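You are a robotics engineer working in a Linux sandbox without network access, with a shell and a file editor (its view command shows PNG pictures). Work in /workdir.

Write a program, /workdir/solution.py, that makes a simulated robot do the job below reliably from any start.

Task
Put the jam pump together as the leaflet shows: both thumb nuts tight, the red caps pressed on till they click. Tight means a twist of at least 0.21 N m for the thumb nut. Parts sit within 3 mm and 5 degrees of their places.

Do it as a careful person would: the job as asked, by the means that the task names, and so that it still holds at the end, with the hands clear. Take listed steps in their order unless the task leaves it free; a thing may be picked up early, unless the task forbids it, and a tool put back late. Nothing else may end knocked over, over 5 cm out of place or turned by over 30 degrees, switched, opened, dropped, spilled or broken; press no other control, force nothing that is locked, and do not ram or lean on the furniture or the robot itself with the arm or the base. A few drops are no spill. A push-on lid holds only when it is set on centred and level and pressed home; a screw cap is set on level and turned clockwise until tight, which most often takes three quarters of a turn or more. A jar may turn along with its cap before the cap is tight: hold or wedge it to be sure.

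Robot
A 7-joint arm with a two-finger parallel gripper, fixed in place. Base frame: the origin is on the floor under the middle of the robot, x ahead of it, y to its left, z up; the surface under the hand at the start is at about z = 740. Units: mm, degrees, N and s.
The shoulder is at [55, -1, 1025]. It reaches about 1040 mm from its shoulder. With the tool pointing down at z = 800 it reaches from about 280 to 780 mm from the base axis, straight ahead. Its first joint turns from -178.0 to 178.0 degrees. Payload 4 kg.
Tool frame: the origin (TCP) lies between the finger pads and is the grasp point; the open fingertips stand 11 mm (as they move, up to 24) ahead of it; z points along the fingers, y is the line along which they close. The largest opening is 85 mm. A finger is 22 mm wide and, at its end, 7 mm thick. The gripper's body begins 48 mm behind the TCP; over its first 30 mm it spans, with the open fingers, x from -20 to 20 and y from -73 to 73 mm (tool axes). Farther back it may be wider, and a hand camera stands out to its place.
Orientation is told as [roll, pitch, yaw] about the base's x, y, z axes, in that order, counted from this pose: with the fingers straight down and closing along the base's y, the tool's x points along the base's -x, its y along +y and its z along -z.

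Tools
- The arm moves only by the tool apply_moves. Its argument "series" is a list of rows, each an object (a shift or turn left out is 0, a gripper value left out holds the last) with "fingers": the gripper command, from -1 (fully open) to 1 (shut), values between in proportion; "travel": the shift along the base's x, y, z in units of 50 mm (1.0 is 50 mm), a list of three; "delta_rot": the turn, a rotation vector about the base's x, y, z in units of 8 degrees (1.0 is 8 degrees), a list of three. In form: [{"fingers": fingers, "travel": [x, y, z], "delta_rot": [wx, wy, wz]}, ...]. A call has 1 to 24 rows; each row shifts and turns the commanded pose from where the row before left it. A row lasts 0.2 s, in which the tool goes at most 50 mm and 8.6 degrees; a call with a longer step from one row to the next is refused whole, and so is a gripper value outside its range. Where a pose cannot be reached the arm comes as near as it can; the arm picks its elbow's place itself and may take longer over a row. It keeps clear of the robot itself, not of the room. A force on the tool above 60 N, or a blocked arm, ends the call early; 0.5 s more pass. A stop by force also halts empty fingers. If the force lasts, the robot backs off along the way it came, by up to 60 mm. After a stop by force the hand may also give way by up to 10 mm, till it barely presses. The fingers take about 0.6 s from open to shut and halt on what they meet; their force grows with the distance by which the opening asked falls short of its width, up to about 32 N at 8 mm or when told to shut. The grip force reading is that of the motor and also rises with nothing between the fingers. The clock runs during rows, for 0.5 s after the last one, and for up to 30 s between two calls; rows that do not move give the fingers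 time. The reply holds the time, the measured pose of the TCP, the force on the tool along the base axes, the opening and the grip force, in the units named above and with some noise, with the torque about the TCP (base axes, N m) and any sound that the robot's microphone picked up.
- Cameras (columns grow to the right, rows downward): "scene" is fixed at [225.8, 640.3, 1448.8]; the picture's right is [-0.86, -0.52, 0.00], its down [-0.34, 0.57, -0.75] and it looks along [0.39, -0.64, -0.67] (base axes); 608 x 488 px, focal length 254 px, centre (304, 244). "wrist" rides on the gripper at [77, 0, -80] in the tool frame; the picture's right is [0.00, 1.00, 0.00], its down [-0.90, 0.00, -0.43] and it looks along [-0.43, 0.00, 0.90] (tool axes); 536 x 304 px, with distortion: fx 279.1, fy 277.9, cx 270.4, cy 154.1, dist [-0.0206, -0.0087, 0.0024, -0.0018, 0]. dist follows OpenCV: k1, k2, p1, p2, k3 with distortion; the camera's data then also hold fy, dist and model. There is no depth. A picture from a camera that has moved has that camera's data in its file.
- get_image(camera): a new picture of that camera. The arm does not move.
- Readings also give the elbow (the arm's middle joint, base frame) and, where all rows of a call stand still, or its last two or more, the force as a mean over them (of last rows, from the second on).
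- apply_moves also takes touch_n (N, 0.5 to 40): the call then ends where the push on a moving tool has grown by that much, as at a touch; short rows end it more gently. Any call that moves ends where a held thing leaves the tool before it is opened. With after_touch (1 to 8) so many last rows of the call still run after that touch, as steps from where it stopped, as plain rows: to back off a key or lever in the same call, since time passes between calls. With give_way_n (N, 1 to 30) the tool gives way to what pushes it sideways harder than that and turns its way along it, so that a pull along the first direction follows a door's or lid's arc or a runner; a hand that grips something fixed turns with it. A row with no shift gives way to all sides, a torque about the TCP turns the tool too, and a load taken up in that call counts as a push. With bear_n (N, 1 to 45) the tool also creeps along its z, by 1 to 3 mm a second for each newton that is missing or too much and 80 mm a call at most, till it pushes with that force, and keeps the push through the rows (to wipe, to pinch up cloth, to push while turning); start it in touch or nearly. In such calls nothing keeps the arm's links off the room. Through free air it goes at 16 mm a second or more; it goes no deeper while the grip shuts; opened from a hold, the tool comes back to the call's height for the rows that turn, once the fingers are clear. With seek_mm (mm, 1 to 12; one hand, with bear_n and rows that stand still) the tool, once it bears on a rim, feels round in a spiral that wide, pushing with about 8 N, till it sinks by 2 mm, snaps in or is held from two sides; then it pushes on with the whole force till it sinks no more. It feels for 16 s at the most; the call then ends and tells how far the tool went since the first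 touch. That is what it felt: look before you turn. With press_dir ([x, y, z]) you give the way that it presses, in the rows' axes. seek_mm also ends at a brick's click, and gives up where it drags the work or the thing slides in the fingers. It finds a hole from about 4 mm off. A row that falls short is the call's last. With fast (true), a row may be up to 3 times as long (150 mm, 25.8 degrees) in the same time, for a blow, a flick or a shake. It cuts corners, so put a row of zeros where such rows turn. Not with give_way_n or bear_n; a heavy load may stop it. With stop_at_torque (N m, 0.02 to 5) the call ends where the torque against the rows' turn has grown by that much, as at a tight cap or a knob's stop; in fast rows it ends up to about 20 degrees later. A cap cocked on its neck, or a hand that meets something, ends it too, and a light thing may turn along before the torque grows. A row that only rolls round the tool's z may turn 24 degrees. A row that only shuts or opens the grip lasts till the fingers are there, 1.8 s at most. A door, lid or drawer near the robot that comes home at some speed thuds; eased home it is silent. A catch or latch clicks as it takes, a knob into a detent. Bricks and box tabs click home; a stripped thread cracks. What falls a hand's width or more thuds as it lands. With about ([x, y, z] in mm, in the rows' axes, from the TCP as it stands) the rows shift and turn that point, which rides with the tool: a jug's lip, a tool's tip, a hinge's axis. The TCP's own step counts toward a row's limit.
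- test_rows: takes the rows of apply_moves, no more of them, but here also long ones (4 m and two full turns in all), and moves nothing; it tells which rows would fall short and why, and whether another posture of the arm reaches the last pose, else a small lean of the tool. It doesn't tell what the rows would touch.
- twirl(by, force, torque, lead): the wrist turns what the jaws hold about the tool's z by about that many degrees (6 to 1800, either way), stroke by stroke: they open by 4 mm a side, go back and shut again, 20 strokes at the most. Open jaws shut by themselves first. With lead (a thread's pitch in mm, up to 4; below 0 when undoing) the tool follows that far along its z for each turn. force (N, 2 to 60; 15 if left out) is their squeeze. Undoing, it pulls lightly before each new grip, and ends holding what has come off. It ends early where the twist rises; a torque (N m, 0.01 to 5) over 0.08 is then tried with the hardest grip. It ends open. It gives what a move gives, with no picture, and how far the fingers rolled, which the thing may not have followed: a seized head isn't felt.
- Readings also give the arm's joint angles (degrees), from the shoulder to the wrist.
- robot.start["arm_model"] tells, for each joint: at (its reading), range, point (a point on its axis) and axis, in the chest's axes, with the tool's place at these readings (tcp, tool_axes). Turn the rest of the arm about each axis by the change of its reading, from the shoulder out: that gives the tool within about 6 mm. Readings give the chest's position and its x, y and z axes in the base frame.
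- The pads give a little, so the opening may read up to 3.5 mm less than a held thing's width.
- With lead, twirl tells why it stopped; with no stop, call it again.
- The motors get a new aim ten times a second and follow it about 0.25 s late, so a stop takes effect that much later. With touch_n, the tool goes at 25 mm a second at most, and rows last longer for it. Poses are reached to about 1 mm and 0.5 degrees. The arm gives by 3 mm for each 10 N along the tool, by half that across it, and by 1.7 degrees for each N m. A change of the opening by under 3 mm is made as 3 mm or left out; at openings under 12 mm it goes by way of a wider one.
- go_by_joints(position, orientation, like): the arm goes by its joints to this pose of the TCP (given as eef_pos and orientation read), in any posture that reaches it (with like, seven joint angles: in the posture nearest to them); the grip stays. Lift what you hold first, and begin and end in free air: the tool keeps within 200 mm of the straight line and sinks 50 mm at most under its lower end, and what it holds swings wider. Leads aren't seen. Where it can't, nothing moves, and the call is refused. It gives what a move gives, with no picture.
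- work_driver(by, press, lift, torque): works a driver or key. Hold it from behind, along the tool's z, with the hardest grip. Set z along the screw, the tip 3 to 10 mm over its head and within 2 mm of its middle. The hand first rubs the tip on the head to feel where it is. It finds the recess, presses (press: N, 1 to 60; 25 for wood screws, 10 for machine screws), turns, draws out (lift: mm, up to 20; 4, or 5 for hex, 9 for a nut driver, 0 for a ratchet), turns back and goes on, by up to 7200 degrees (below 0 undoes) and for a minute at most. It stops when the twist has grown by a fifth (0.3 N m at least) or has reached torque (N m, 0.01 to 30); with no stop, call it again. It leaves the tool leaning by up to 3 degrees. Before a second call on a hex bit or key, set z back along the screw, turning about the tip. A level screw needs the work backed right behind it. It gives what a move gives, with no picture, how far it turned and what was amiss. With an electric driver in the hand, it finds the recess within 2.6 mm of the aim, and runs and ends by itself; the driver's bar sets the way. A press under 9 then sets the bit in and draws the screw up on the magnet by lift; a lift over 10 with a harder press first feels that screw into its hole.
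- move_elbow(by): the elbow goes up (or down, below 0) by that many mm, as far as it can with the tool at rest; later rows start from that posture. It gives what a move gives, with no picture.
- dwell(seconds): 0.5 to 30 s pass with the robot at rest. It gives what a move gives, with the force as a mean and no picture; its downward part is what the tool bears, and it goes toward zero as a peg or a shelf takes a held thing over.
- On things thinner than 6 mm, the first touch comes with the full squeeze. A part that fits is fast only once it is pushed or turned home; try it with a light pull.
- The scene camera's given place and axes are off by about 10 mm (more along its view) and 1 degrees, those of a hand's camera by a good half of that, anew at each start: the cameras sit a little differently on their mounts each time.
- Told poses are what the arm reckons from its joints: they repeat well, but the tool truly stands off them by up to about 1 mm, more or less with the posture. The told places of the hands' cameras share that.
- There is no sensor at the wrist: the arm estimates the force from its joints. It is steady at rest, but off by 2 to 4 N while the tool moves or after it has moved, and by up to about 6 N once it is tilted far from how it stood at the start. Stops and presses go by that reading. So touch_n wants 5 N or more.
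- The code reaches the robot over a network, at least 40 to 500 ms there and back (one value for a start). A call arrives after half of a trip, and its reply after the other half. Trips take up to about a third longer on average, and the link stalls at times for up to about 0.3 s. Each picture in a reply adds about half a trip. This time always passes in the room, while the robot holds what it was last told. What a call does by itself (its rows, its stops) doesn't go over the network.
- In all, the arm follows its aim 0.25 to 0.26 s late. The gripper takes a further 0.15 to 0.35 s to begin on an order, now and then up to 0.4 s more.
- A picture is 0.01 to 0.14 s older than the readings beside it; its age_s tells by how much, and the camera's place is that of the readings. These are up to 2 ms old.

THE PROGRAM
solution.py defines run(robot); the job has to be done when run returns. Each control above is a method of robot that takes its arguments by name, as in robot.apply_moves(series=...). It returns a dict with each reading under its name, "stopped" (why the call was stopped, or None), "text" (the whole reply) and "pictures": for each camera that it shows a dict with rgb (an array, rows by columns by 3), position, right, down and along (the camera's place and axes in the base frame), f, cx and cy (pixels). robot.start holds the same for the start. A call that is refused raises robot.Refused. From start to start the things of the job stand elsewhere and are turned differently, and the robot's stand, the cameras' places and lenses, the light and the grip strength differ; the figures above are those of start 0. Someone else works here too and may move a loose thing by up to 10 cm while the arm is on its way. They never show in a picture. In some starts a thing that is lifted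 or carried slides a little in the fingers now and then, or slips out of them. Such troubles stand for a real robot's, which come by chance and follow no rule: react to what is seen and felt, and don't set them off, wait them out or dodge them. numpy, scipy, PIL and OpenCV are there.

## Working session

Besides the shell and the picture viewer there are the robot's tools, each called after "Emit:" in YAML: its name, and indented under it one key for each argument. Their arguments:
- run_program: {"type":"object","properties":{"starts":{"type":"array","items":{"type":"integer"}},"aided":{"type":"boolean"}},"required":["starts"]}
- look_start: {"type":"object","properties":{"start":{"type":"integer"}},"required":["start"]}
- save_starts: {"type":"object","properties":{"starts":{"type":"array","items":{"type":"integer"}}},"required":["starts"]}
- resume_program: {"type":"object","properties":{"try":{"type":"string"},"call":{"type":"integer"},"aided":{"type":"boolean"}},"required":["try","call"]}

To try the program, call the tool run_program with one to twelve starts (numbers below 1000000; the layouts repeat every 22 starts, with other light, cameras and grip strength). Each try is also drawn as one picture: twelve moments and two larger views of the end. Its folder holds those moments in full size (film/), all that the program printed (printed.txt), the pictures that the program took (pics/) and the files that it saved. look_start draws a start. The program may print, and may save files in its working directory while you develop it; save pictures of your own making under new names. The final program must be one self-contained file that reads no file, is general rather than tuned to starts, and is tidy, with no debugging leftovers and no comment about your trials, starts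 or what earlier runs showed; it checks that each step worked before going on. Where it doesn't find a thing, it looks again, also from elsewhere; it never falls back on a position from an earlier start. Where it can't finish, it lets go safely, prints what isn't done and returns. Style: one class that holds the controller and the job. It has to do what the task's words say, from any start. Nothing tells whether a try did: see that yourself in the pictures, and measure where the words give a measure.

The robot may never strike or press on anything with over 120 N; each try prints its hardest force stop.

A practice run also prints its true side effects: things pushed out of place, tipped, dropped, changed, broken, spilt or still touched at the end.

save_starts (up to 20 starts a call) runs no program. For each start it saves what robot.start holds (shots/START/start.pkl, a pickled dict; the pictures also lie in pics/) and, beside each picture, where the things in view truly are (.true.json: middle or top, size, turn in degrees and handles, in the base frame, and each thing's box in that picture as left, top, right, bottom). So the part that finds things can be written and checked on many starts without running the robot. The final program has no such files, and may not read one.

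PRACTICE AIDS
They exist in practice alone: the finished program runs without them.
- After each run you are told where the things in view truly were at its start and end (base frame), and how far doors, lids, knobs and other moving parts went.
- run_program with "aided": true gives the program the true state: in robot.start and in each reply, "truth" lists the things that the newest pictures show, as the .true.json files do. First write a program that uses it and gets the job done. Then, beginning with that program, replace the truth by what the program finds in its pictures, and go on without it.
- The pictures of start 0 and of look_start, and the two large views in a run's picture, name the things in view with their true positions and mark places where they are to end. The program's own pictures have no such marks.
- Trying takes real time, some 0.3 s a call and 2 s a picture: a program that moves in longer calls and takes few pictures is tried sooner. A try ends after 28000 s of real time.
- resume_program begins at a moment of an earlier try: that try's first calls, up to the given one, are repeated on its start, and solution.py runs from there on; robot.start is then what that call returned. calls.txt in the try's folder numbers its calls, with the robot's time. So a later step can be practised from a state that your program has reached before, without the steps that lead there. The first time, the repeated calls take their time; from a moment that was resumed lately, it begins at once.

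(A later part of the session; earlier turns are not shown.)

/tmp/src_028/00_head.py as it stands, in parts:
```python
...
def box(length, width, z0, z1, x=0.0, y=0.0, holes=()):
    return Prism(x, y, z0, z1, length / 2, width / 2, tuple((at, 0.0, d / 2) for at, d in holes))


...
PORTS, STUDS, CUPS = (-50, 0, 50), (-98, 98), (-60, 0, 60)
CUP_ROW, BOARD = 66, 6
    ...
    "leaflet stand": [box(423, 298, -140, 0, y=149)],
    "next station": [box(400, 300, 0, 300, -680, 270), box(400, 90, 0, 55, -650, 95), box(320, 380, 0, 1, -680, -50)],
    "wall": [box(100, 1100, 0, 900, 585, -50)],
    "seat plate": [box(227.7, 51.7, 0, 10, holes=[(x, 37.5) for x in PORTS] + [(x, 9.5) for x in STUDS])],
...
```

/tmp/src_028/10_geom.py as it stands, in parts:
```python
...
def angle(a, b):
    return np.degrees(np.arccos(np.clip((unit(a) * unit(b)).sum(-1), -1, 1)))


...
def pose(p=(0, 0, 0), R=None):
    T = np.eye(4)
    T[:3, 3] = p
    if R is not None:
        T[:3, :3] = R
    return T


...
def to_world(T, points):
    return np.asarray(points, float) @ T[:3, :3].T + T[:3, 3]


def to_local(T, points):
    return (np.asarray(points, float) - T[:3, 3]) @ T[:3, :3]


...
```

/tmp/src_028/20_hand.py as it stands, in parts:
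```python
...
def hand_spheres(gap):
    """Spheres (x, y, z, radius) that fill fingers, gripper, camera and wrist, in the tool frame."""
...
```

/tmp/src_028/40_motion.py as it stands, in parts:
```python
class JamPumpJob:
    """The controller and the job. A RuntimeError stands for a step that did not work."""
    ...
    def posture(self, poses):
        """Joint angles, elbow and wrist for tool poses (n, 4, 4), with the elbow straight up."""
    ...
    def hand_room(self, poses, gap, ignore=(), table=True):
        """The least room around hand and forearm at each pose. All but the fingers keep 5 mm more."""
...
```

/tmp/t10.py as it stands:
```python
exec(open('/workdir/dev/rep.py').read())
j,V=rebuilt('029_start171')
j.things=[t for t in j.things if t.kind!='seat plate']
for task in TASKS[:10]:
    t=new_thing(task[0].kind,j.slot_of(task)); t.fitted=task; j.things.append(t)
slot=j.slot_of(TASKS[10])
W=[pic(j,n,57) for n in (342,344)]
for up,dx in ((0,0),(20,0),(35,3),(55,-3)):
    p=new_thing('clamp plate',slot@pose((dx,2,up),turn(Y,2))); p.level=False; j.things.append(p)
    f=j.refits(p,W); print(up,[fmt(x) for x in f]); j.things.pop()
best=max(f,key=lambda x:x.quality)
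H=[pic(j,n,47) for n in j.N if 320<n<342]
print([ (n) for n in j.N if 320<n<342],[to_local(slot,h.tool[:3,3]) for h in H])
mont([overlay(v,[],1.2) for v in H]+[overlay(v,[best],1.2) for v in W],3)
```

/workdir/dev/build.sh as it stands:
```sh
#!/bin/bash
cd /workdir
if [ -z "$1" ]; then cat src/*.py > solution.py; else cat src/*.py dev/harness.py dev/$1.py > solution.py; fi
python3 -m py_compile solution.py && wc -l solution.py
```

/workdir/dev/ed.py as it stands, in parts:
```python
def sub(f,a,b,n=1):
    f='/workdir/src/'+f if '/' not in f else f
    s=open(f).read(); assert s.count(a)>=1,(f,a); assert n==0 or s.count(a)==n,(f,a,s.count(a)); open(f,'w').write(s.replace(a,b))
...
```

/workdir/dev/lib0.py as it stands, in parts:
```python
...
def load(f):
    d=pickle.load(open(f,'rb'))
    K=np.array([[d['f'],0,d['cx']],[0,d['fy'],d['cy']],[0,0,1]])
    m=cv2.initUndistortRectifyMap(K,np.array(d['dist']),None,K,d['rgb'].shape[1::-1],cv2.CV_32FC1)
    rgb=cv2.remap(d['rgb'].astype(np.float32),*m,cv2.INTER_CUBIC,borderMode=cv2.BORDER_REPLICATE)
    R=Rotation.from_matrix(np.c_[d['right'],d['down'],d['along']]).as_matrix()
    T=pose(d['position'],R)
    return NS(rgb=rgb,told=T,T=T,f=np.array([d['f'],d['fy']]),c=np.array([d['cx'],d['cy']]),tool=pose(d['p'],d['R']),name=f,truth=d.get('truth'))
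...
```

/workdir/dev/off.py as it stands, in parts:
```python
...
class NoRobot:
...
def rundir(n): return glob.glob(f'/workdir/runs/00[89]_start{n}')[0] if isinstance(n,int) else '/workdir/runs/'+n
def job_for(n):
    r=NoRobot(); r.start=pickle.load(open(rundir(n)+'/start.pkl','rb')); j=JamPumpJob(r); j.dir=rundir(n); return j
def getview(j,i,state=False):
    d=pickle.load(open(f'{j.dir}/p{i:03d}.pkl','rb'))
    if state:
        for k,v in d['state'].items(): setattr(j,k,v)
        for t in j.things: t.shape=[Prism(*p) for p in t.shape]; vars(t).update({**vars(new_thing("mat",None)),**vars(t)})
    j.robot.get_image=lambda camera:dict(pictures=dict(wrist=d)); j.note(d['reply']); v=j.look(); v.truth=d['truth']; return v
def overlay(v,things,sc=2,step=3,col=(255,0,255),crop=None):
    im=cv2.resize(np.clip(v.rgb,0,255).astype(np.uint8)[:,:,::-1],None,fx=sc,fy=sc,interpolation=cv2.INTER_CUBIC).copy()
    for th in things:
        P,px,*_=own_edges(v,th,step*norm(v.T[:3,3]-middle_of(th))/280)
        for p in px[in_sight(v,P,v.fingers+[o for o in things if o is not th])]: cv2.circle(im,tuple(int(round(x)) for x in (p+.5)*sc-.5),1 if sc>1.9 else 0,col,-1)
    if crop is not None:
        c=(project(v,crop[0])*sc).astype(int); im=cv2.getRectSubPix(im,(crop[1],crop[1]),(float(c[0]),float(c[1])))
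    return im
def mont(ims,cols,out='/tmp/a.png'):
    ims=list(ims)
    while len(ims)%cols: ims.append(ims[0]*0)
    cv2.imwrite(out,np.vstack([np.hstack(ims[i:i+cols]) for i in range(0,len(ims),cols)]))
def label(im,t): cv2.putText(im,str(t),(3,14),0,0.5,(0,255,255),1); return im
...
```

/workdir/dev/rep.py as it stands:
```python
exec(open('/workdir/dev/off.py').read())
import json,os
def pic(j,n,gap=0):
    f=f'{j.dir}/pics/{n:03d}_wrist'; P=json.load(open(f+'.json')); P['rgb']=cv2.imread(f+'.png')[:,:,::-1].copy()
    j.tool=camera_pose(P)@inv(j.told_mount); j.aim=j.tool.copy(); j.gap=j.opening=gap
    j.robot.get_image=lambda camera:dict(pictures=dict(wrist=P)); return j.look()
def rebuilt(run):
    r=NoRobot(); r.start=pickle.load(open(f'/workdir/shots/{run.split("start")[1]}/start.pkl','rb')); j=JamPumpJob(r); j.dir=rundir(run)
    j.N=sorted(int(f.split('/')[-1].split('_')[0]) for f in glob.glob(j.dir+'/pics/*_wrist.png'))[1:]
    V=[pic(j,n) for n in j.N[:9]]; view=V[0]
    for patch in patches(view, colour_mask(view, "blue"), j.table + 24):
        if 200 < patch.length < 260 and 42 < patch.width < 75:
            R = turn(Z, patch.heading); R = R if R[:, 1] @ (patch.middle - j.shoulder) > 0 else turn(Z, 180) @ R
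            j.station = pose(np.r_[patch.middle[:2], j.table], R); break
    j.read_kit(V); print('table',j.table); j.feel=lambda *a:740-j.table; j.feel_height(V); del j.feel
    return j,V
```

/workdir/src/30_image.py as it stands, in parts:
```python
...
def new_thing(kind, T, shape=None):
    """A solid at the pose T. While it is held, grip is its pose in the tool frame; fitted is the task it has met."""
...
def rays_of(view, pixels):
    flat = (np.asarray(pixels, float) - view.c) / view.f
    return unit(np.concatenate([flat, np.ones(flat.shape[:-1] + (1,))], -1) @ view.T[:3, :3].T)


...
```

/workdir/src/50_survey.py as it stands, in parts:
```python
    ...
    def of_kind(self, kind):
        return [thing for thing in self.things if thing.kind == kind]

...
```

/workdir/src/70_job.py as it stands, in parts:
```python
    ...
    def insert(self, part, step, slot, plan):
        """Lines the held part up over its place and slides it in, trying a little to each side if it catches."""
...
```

View /tmp/a.png

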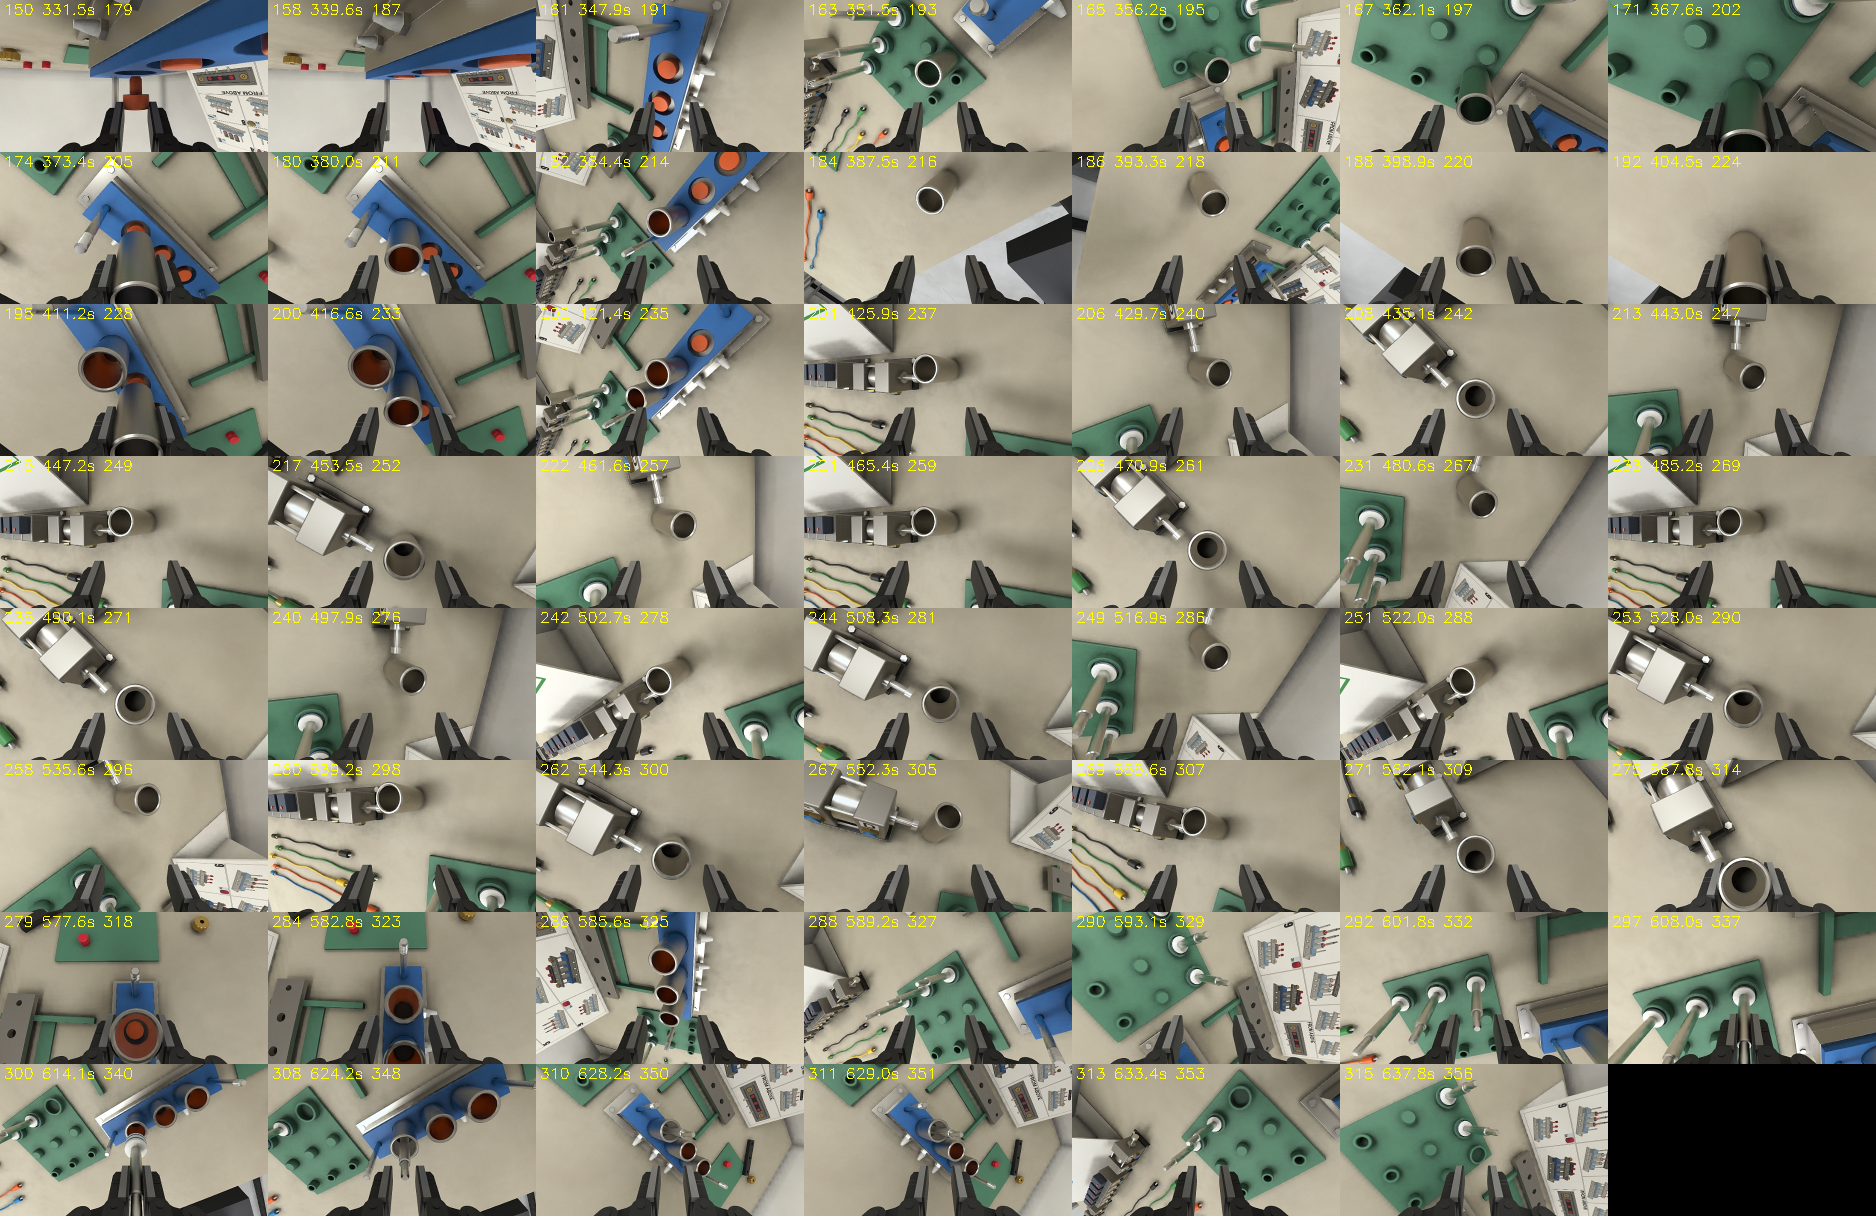

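```bash
cd /workdir; cat src/20_hand.py | head -60; cat > /tmp/t11.py <<'EOF'
exec(open('/workdir/dev/rep.py').read())
j,V=rebuilt('029_start175')
pickle.dump({k:getattr(j,k) for k in ('mount','table','station','balance')},open('/tmp/k175.pkl','wb'))
ns=j.of_kind('next station')
ims=[]
for n in (237,240,242,278,305,252):
    v=pic(j,n,50); ims.append(label(overlay(v,ns,1.5),n))
    g=v.tool@pose(Z*40); S=hand_spheres(55); C=to_local(j.station,to_world(g,S[:,:3]))
    print(n,'tool',to_local(j.station,g[:3,3]),'cam',to_local(j.station,(g@j.mount)[:3,3]),'room',j.hand_room([g],55))
mont(ims,2)
EOF
python3 /tmp/t11.py
```

```text
# ---------------------------------------------------------------- the hand

def fingertip(gap):
    """How far the fingertips stand ahead of the TCP at this opening; they swing on a link."""
    return np.sqrt(57.5 ** 2 - (37 - (WIDEST - gap) / 2) ** 2) - 33.2


def hand_spheres(gap):
    """Spheres (x, y, z, radius) that fill fingers, gripper, camera and wrist, in the tool frame."""
    tip, pad = fingertip(gap), gap / 2
    finger = [(x, pad + 3.5, tip - 3.5 - z, 3.5) for x in (-7.5, -2.5, 2.5, 7.5) for z in range(0, 31, 6)]
    finger += [(x, pad + 8.5, tip - z, 5) for x in (-3, 3) for z in (11, 19, 27, 35)]
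    finger += [(x, pad + y, tip - z, 9) for x in (-9, 0, 9) for y, z in ((8, 46), (20, 49))]
    for x, k in product((-9, 9), (0, 0.33, 0.67, 1)):
        finger.append((x, (1 - k) * (pad + 21) + k * 58, (1 - k) * (tip - 54) - k * (66 + gap / 4), 10))
        finger.append((x, (1 - k) * (pad + 6) + k * 13, (1 - k) * (tip - 50) - k * 80, 9))
    body = [(0, -15, -68, 20), (0, 15, -68, 20), (0, 0, -112, 40), (0, 0, -140, 42), (84, 0, -93, 21),
            (55, 0, -110, 11), (-44, 0, -97, 21), (-44, 0, -115, 21), (0, 0, -185, 72)]
    body += [(0, 0, z, 50) for z in (-230, -270, -310)]
    return np.array(finger + [(x, -y, z, r) for x, y, z, r in finger] + body, float)


def finger_shape(gap):
    """What the fingers hide from the hand camera, with a little to spare, in the tool frame."""
    tip, pad = fingertip(gap), gap / 2
    return [prism for s in (1, -1) for prism in (
        box(24, 9.5, tip - 38, tip + 1.5, y=s * (pad + 3.5)), box(19, 9, tip - 38, tip - 2, y=s * (pad + 12)),
        box(40, 18, tip - 75, tip - 38, y=s * (pad + 7)), box(30, 20, tip - 75, tip - 41, y=s * (pad + 23)),
        box(30, 40, -90, tip - 52, y=s * (pad + 30)))]


@cache
def hull_of(kind):
    """Points on the surface of a kind of thing."""
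    points = []
    for p in SHAPES[kind]:
        if p.hy is None:
            around = p.hx * RING[:, :2]
        else:
            around = product(np.linspace(-p.hx, p.hx, int(p.hx / 4.5) + 2), (-p.hy, 0, p.hy))
        levels = np.linspace(p.z0, p.z1, int((p.z1 - p.z0) / 14) + 2)
        points += [(p.x + x, p.y + y, z) for (x, y), z in product(around, levels)]
    return np.array(points)


def gripped(kind):
    """The prism by which a kind of part is held."""
    return SHAPES[kind][int(kind in ("check valve", "piston", "thumb nut"))]


def width_of(kind):
    return 2 * (gripped(kind).hy or gripped(kind).hx)


def spins_of(kind):
    """Turns about its own z that leave a part as it is."""
    return np.array([pose(R=turn(Z, a)) for a in range(0, 360, 180 if gripped(kind).hy else 15)])

table 740.0852302301867
237 tool [-342.8    88.82   82.18] cam [-296.34  134.16  173.09] room [48.19]
240 tool [-350.94   93.09   88.17] cam [-422.68   66.05  169.4 ] room [55.09]
242 tool [-365.08  119.78   50.52] cam [-388.53  141.71  157.51] room [29.]
278 tool [-358.23   94.3    88.95] cam [-290.35  134.3   168.13] room [56.82]
305 tool [-372.26   72.26   71.83] cam [-413.63   75.33  175.54] room [28.47]
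252 tool [-369.01  122.96   47.37] cam [-394.87  165.22  147.49] room [25.83]
```

View /tmp/a.png

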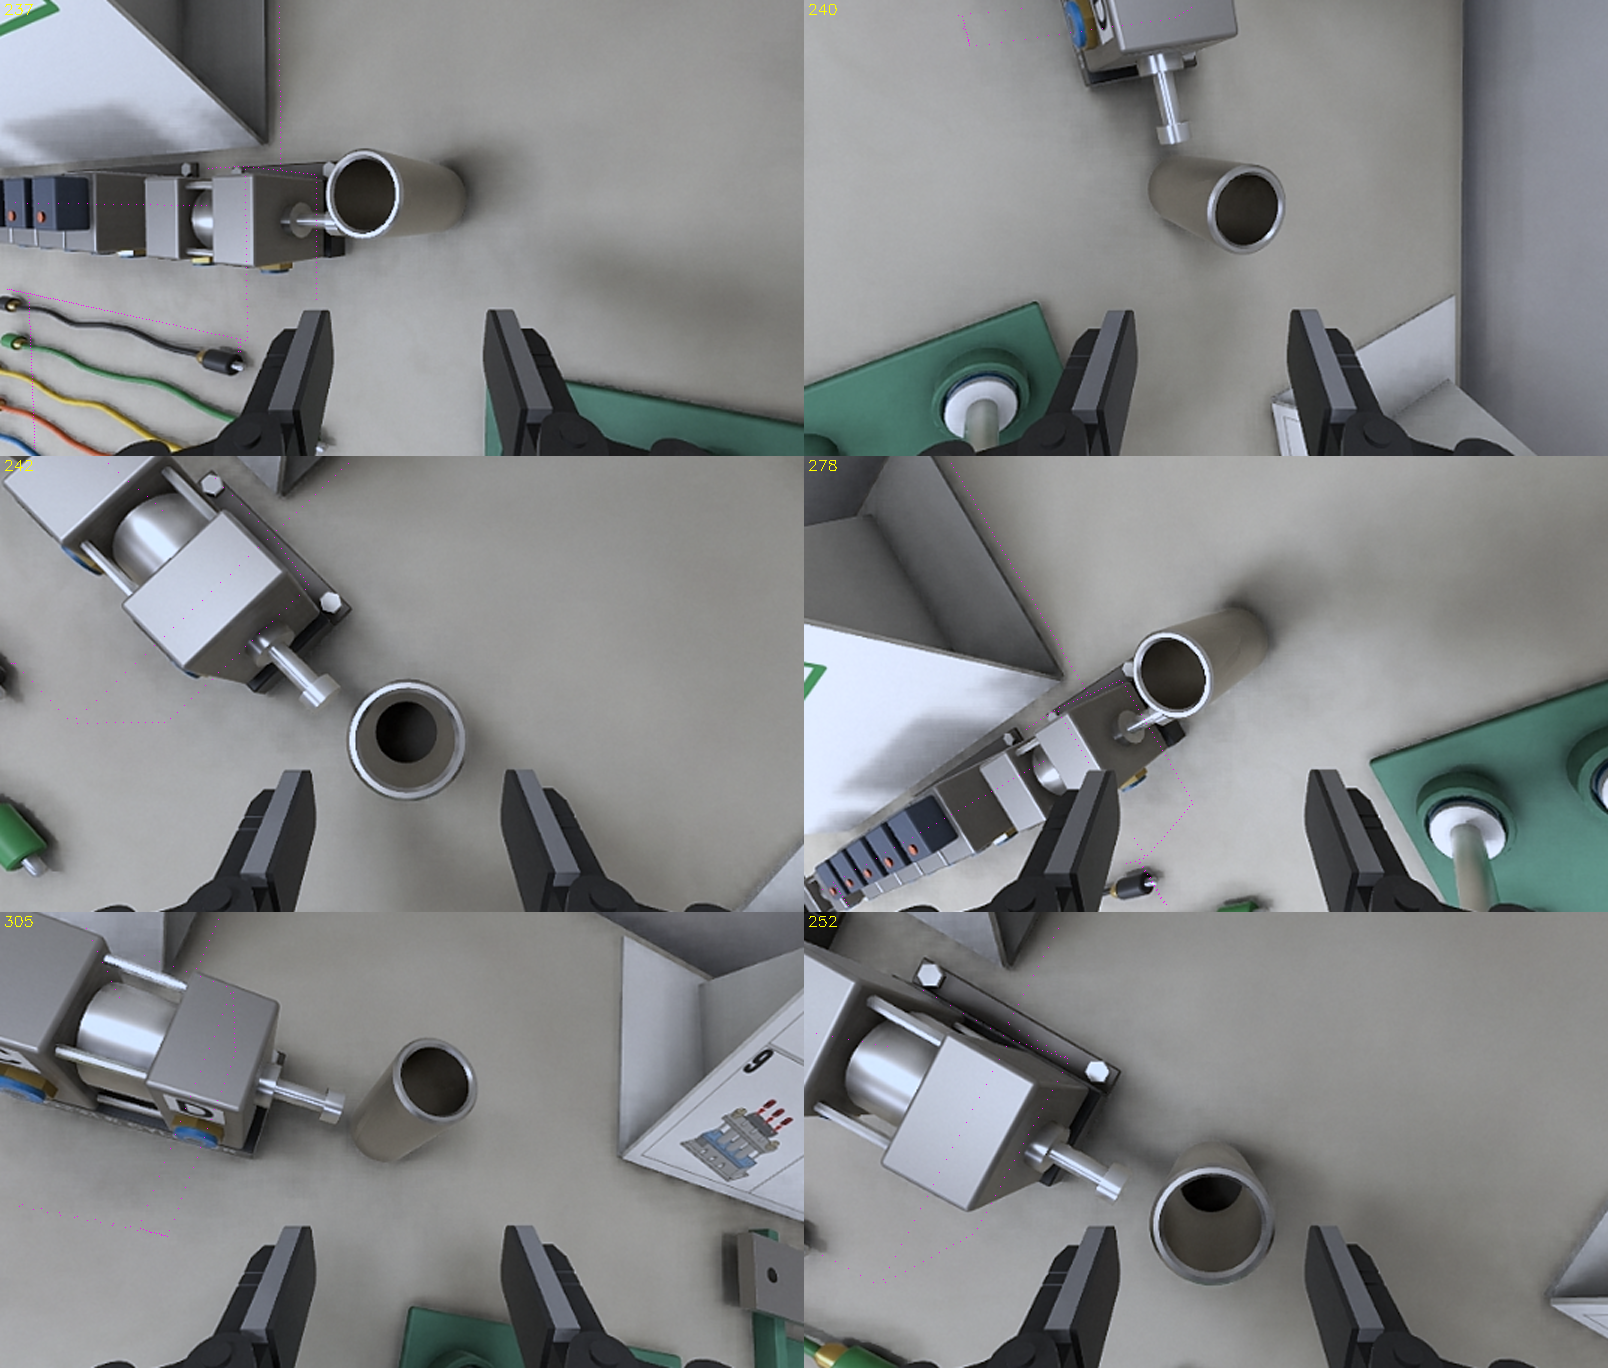

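```bash
cd /workdir; cat > /tmp/t12.py <<'EOF'
exec(open('/workdir/dev/rep.py').read())
r=NoRobot(); r.start=pickle.load(open('/workdir/shots/175/start.pkl','rb')); j=JamPumpJob(r); j.dir=rundir('029_start175')
vars(j).update(pickle.load(open('/tmp/k175.pkl','rb')))
def tri(obs):
    A=np.zeros((3,3)); b=np.zeros(3)
    for n,(u,v) in obs:
        V=pic(j,n,50); d=rays_of(V,np.array([u%804,v%456])/1.5); M=np.eye(3)-np.outer(d,d); A+=M; b+=M@V.T[:3,3]
    return to_local(j.station,np.linalg.solve(A,b))
print('rod end',tri([(240,(1173,140)),(242,(325,695)),(305,(342,1108)),(252,(1120,1185))]))
print('top corner a',tri([(242,(187,668)),(305,(252,1107)),(252,(970,1208)),(237,(254,266))]))
print('top corner b',tri([(242,(283,576)),(305,(282,1003)),(252,(1033,1085)),(237,(254,175))]))
print('leaflet corner',tri([(242,(283,494)),(252,(1003,966)),(237,(267,143)),(278,(1062,678))]))
ims=[]
for run in sorted(os.path.basename(r) for r in glob.glob('/workdir/runs/02[23]_start*'))[:22]:
    k=job_for(run); getview(k,14,True); v=getview(k,5)
    t=new_thing('x',k.station,[box(400,50,0,62,-630,110),box(40,14,30,45,-412,112)])
    ims.append(label(overlay(v,[t],2.5,crop=(to_world(k.station,(-440,110,30)),280)),run[9:]))
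mont(ims,6)
EOF
python3 /tmp/t12.py
```

```text
rod end [-399.31  112.6    39.81]
top corner a [-430.35   92.71   67.95]
top corner b [-431.34  133.27   67.06]
leaflet corner [-490.08  161.24    2.22]
```

View /tmp/a.png

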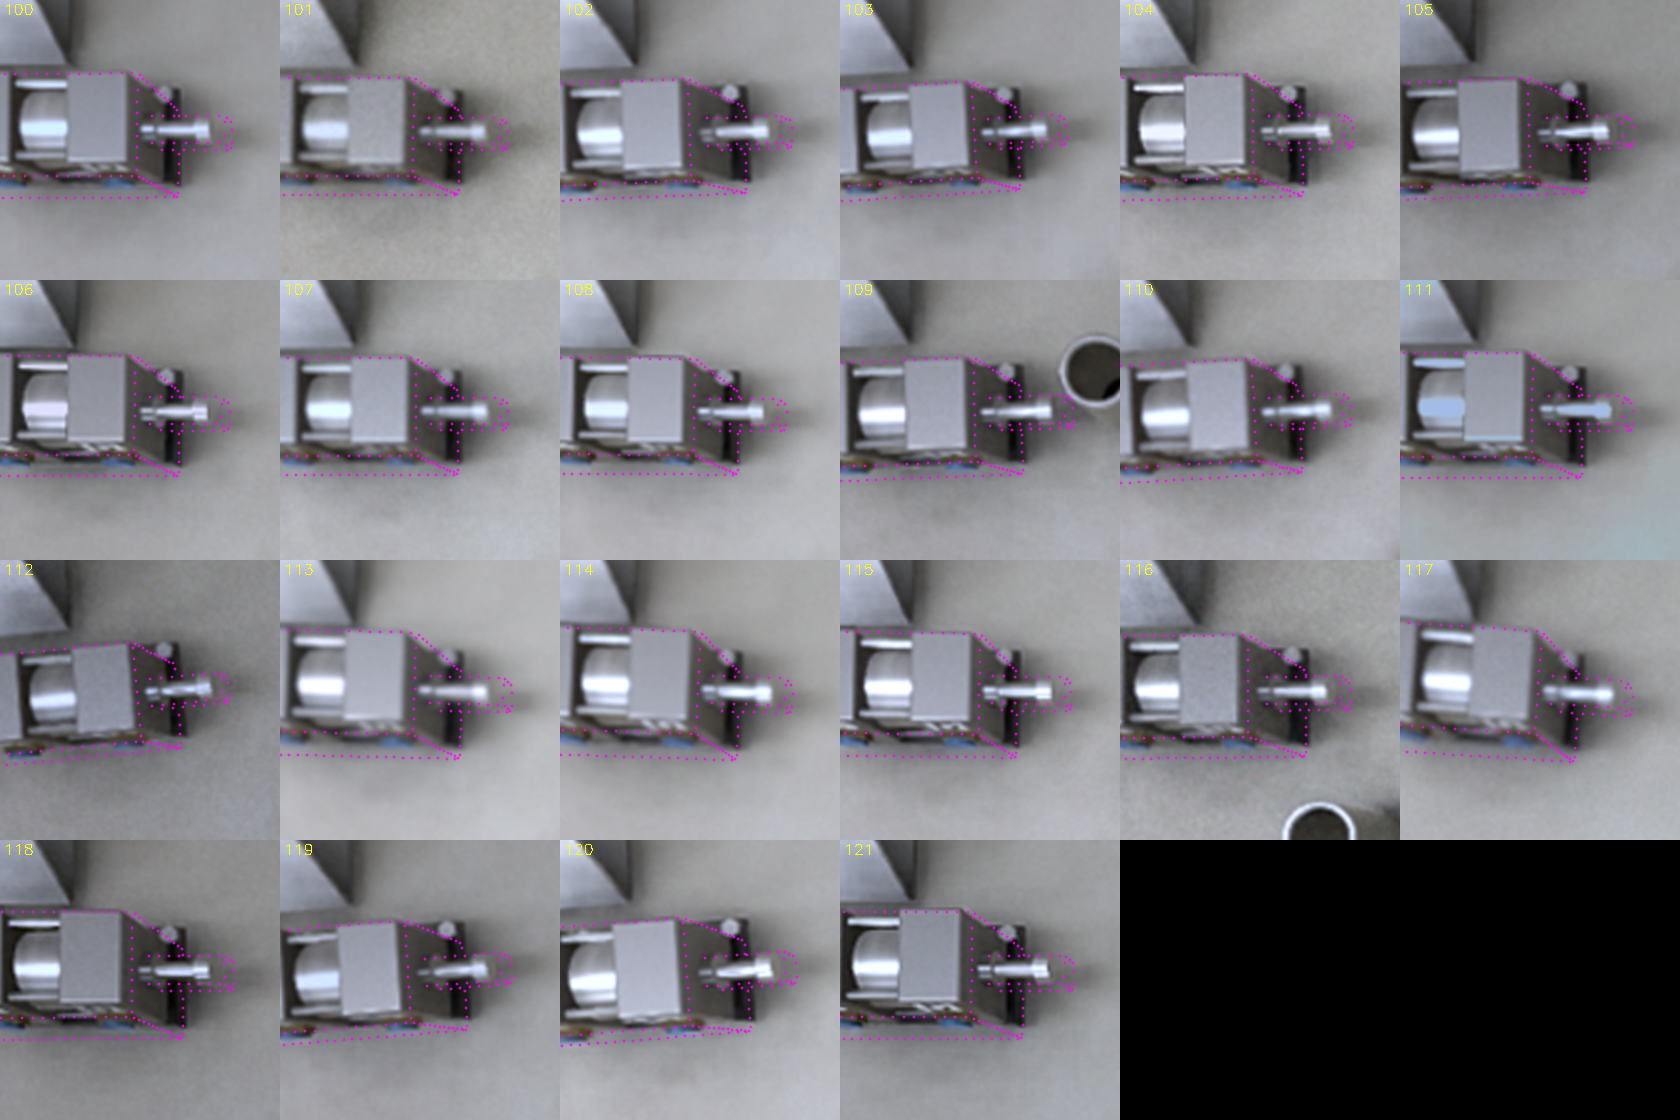

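```bash
cd /workdir; cat > /tmp/e.py <<'EOF'
import sys; sys.path.insert(0,'/workdir/dev')
from ed import *
sub('00_head.py','''    "next station": [box(400, 300, 0, 300, -680, 270), box(400, 90, 0, 55, -650, 95), box(320, 380, 0, 1, -680, -50)],
''','''    "next station": [box(400, 300, 0, 300, -680, 270), box(400, 60, 0, 70, -627, 111), box(34, 14, 32, 47, -414, 113),
                     box(400, 90, 0, 55, -650, 95), box(320, 380, 0, 1, -680, -50)],
''')
EOF
python3 /tmp/e.py; cat > /tmp/t12.py <<'EOF'
exec(open('/workdir/dev/rep.py').read())
j,V=rebuilt('029_start175')
j.things += [new_thing("piston", j.rack.T @ pose((x, CUP_ROW, BOARD))) for x in CUPS]
ALL=j.things
for n in (242,252,261,271,281,290,300,309):
    v=pic(j,n,55); g=v.tool@pose(Z*40); out={}
    for t in ALL:
        j.things=[t]; r=j.hand_room([g],55,table=False)[0]
        if r<40: out[t.kind]=min(round(r,1),out.get(t.kind,99))
    print(n,to_local(j.station,g[:3,3]),round(angle(g[:3,2],-Z)),j.posture(g[None])[0][0],out)
EOF
python3 /tmp/t12.py; sed -n 207,214p runs/029_start175/calls.txt;  sed -n 270,276p runs/029_start175/calls.txt; sed -n 187,193p runs/029_start175/calls.txt; grep -c "met something" runs/0{22_start109,25_start131}/printed.txt
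```

```text
table 740.0852302301867
242 [-365.08  119.78   50.52] 30 [ 22.3   67.5    0.    46.31 -17.66  39.72  33.75] {'next station': np.float64(-3.9), 'piston': np.float64(19.5)}
252 [-369.01  122.96   47.37] 20 [26.08 75.81  0.   23.37 -1.72 60.68  4.71] {'next station': np.float64(-8.9), 'piston': np.float64(25.6)}
261 [-364.7   119.82   50.82] 30 [ 22.3   67.4    0.    46.51 -17.62  39.54  33.45] {'next station': np.float64(-3.6), 'piston': np.float64(19.3)}
271 [-365.83  121.36   47.53] 30 [ 22.32  68.03   0.    45.64 -17.54  39.84  33.48] {'next station': np.float64(-4.6), 'piston': np.float64(20.1)}
281 [-366.98  118.37   56.61] 21 [26.23 73.24  0.   27.71 -1.34 58.57  4.28] {'next station': np.float64(-6.7), 'piston': np.float64(23.2)}
290 [-367.13  120.75   50.13] 20 [26.1  74.6   0.   25.7  -1.54 59.47  4.51] {'next station': np.float64(-6.8), 'piston': np.float64(24.2)}
300 [-367.05  121.01   51.26] 20 [25.96 74.44  0.   25.91 -1.92 59.31  4.78] {'next station': np.float64(-7.1), 'piston': np.float64(24.6)}
309 [-366.32  122.17   51.89] 40 [ 16.88  68.27   0.    50.87 -45.58  38.48  74.13] {'next station': np.float64(-0.8), 'piston': np.float64(15.4)}
207 434.8 s apply_moves
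208 435.1 s get_image
209 437.8 s apply_moves
210 439.0 s apply_moves
211 440.3 s apply_moves
212 442.7 s apply_moves
213 443.0 s get_image
214 446.9 s apply_moves
270 561.9 s apply_moves
271 562.1 s get_image
272 564.6 s apply_moves
273 565.6 s apply_moves
274 567.6 s apply_moves
275 567.8 s get_image
276 570.2 s apply_moves
187 398.6 s apply_moves
188 398.9 s get_image
189 401.5 s apply_moves
190 402.4 s apply_moves
191 404.3 s apply_moves
192 404.5 s get_image
193 406.9 s apply_moves
runs/022_start109/printed.txt:1
runs/025_start131/printed.txt:1
```

```bash
cd /workdir; dev/build.sh; awk 'length>120{print FILENAME": "FNR}' solution.py; python3 -m pyflakes solution.py 2>&1 | head; python3 -c "import solution"; python3 /tmp/t10.py | cut -c1-200 | head -3; diff /tmp/solution_028.py solution.py | grep -c '^[<>]'; cp -r src /tmp/src_030; cp solution.py /tmp/solution_030.py
```

```text
1851 solution.py
python3.13: No module named pyflakes
table 739.5014164772239
0 ['clamp p [ 576.66 -100.12  860.25] ax4.1 h-90.0 q0.30f', 'clamp p [ 576.5  -100.12  860.32] ax3.0 h-90.1 q0.35f', 'clamp p [ 576.51 -100.12  860.23] ax2.9 h-90.1 q0.35f', 'clamp p [ 576.6  -100.11 
20 ['clamp p [575.22 -99.11 883.77] ax2.6 h-90.4 q-0.17f', 'clamp p [ 576.5  -100.12  860.32] ax3.0 h-90.1 q0.35f', 'clamp p [ 576.51 -100.12  860.23] ax2.9 h-90.1 q0.35f', 'clamp p [ 576.6  -100.11  
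64
```

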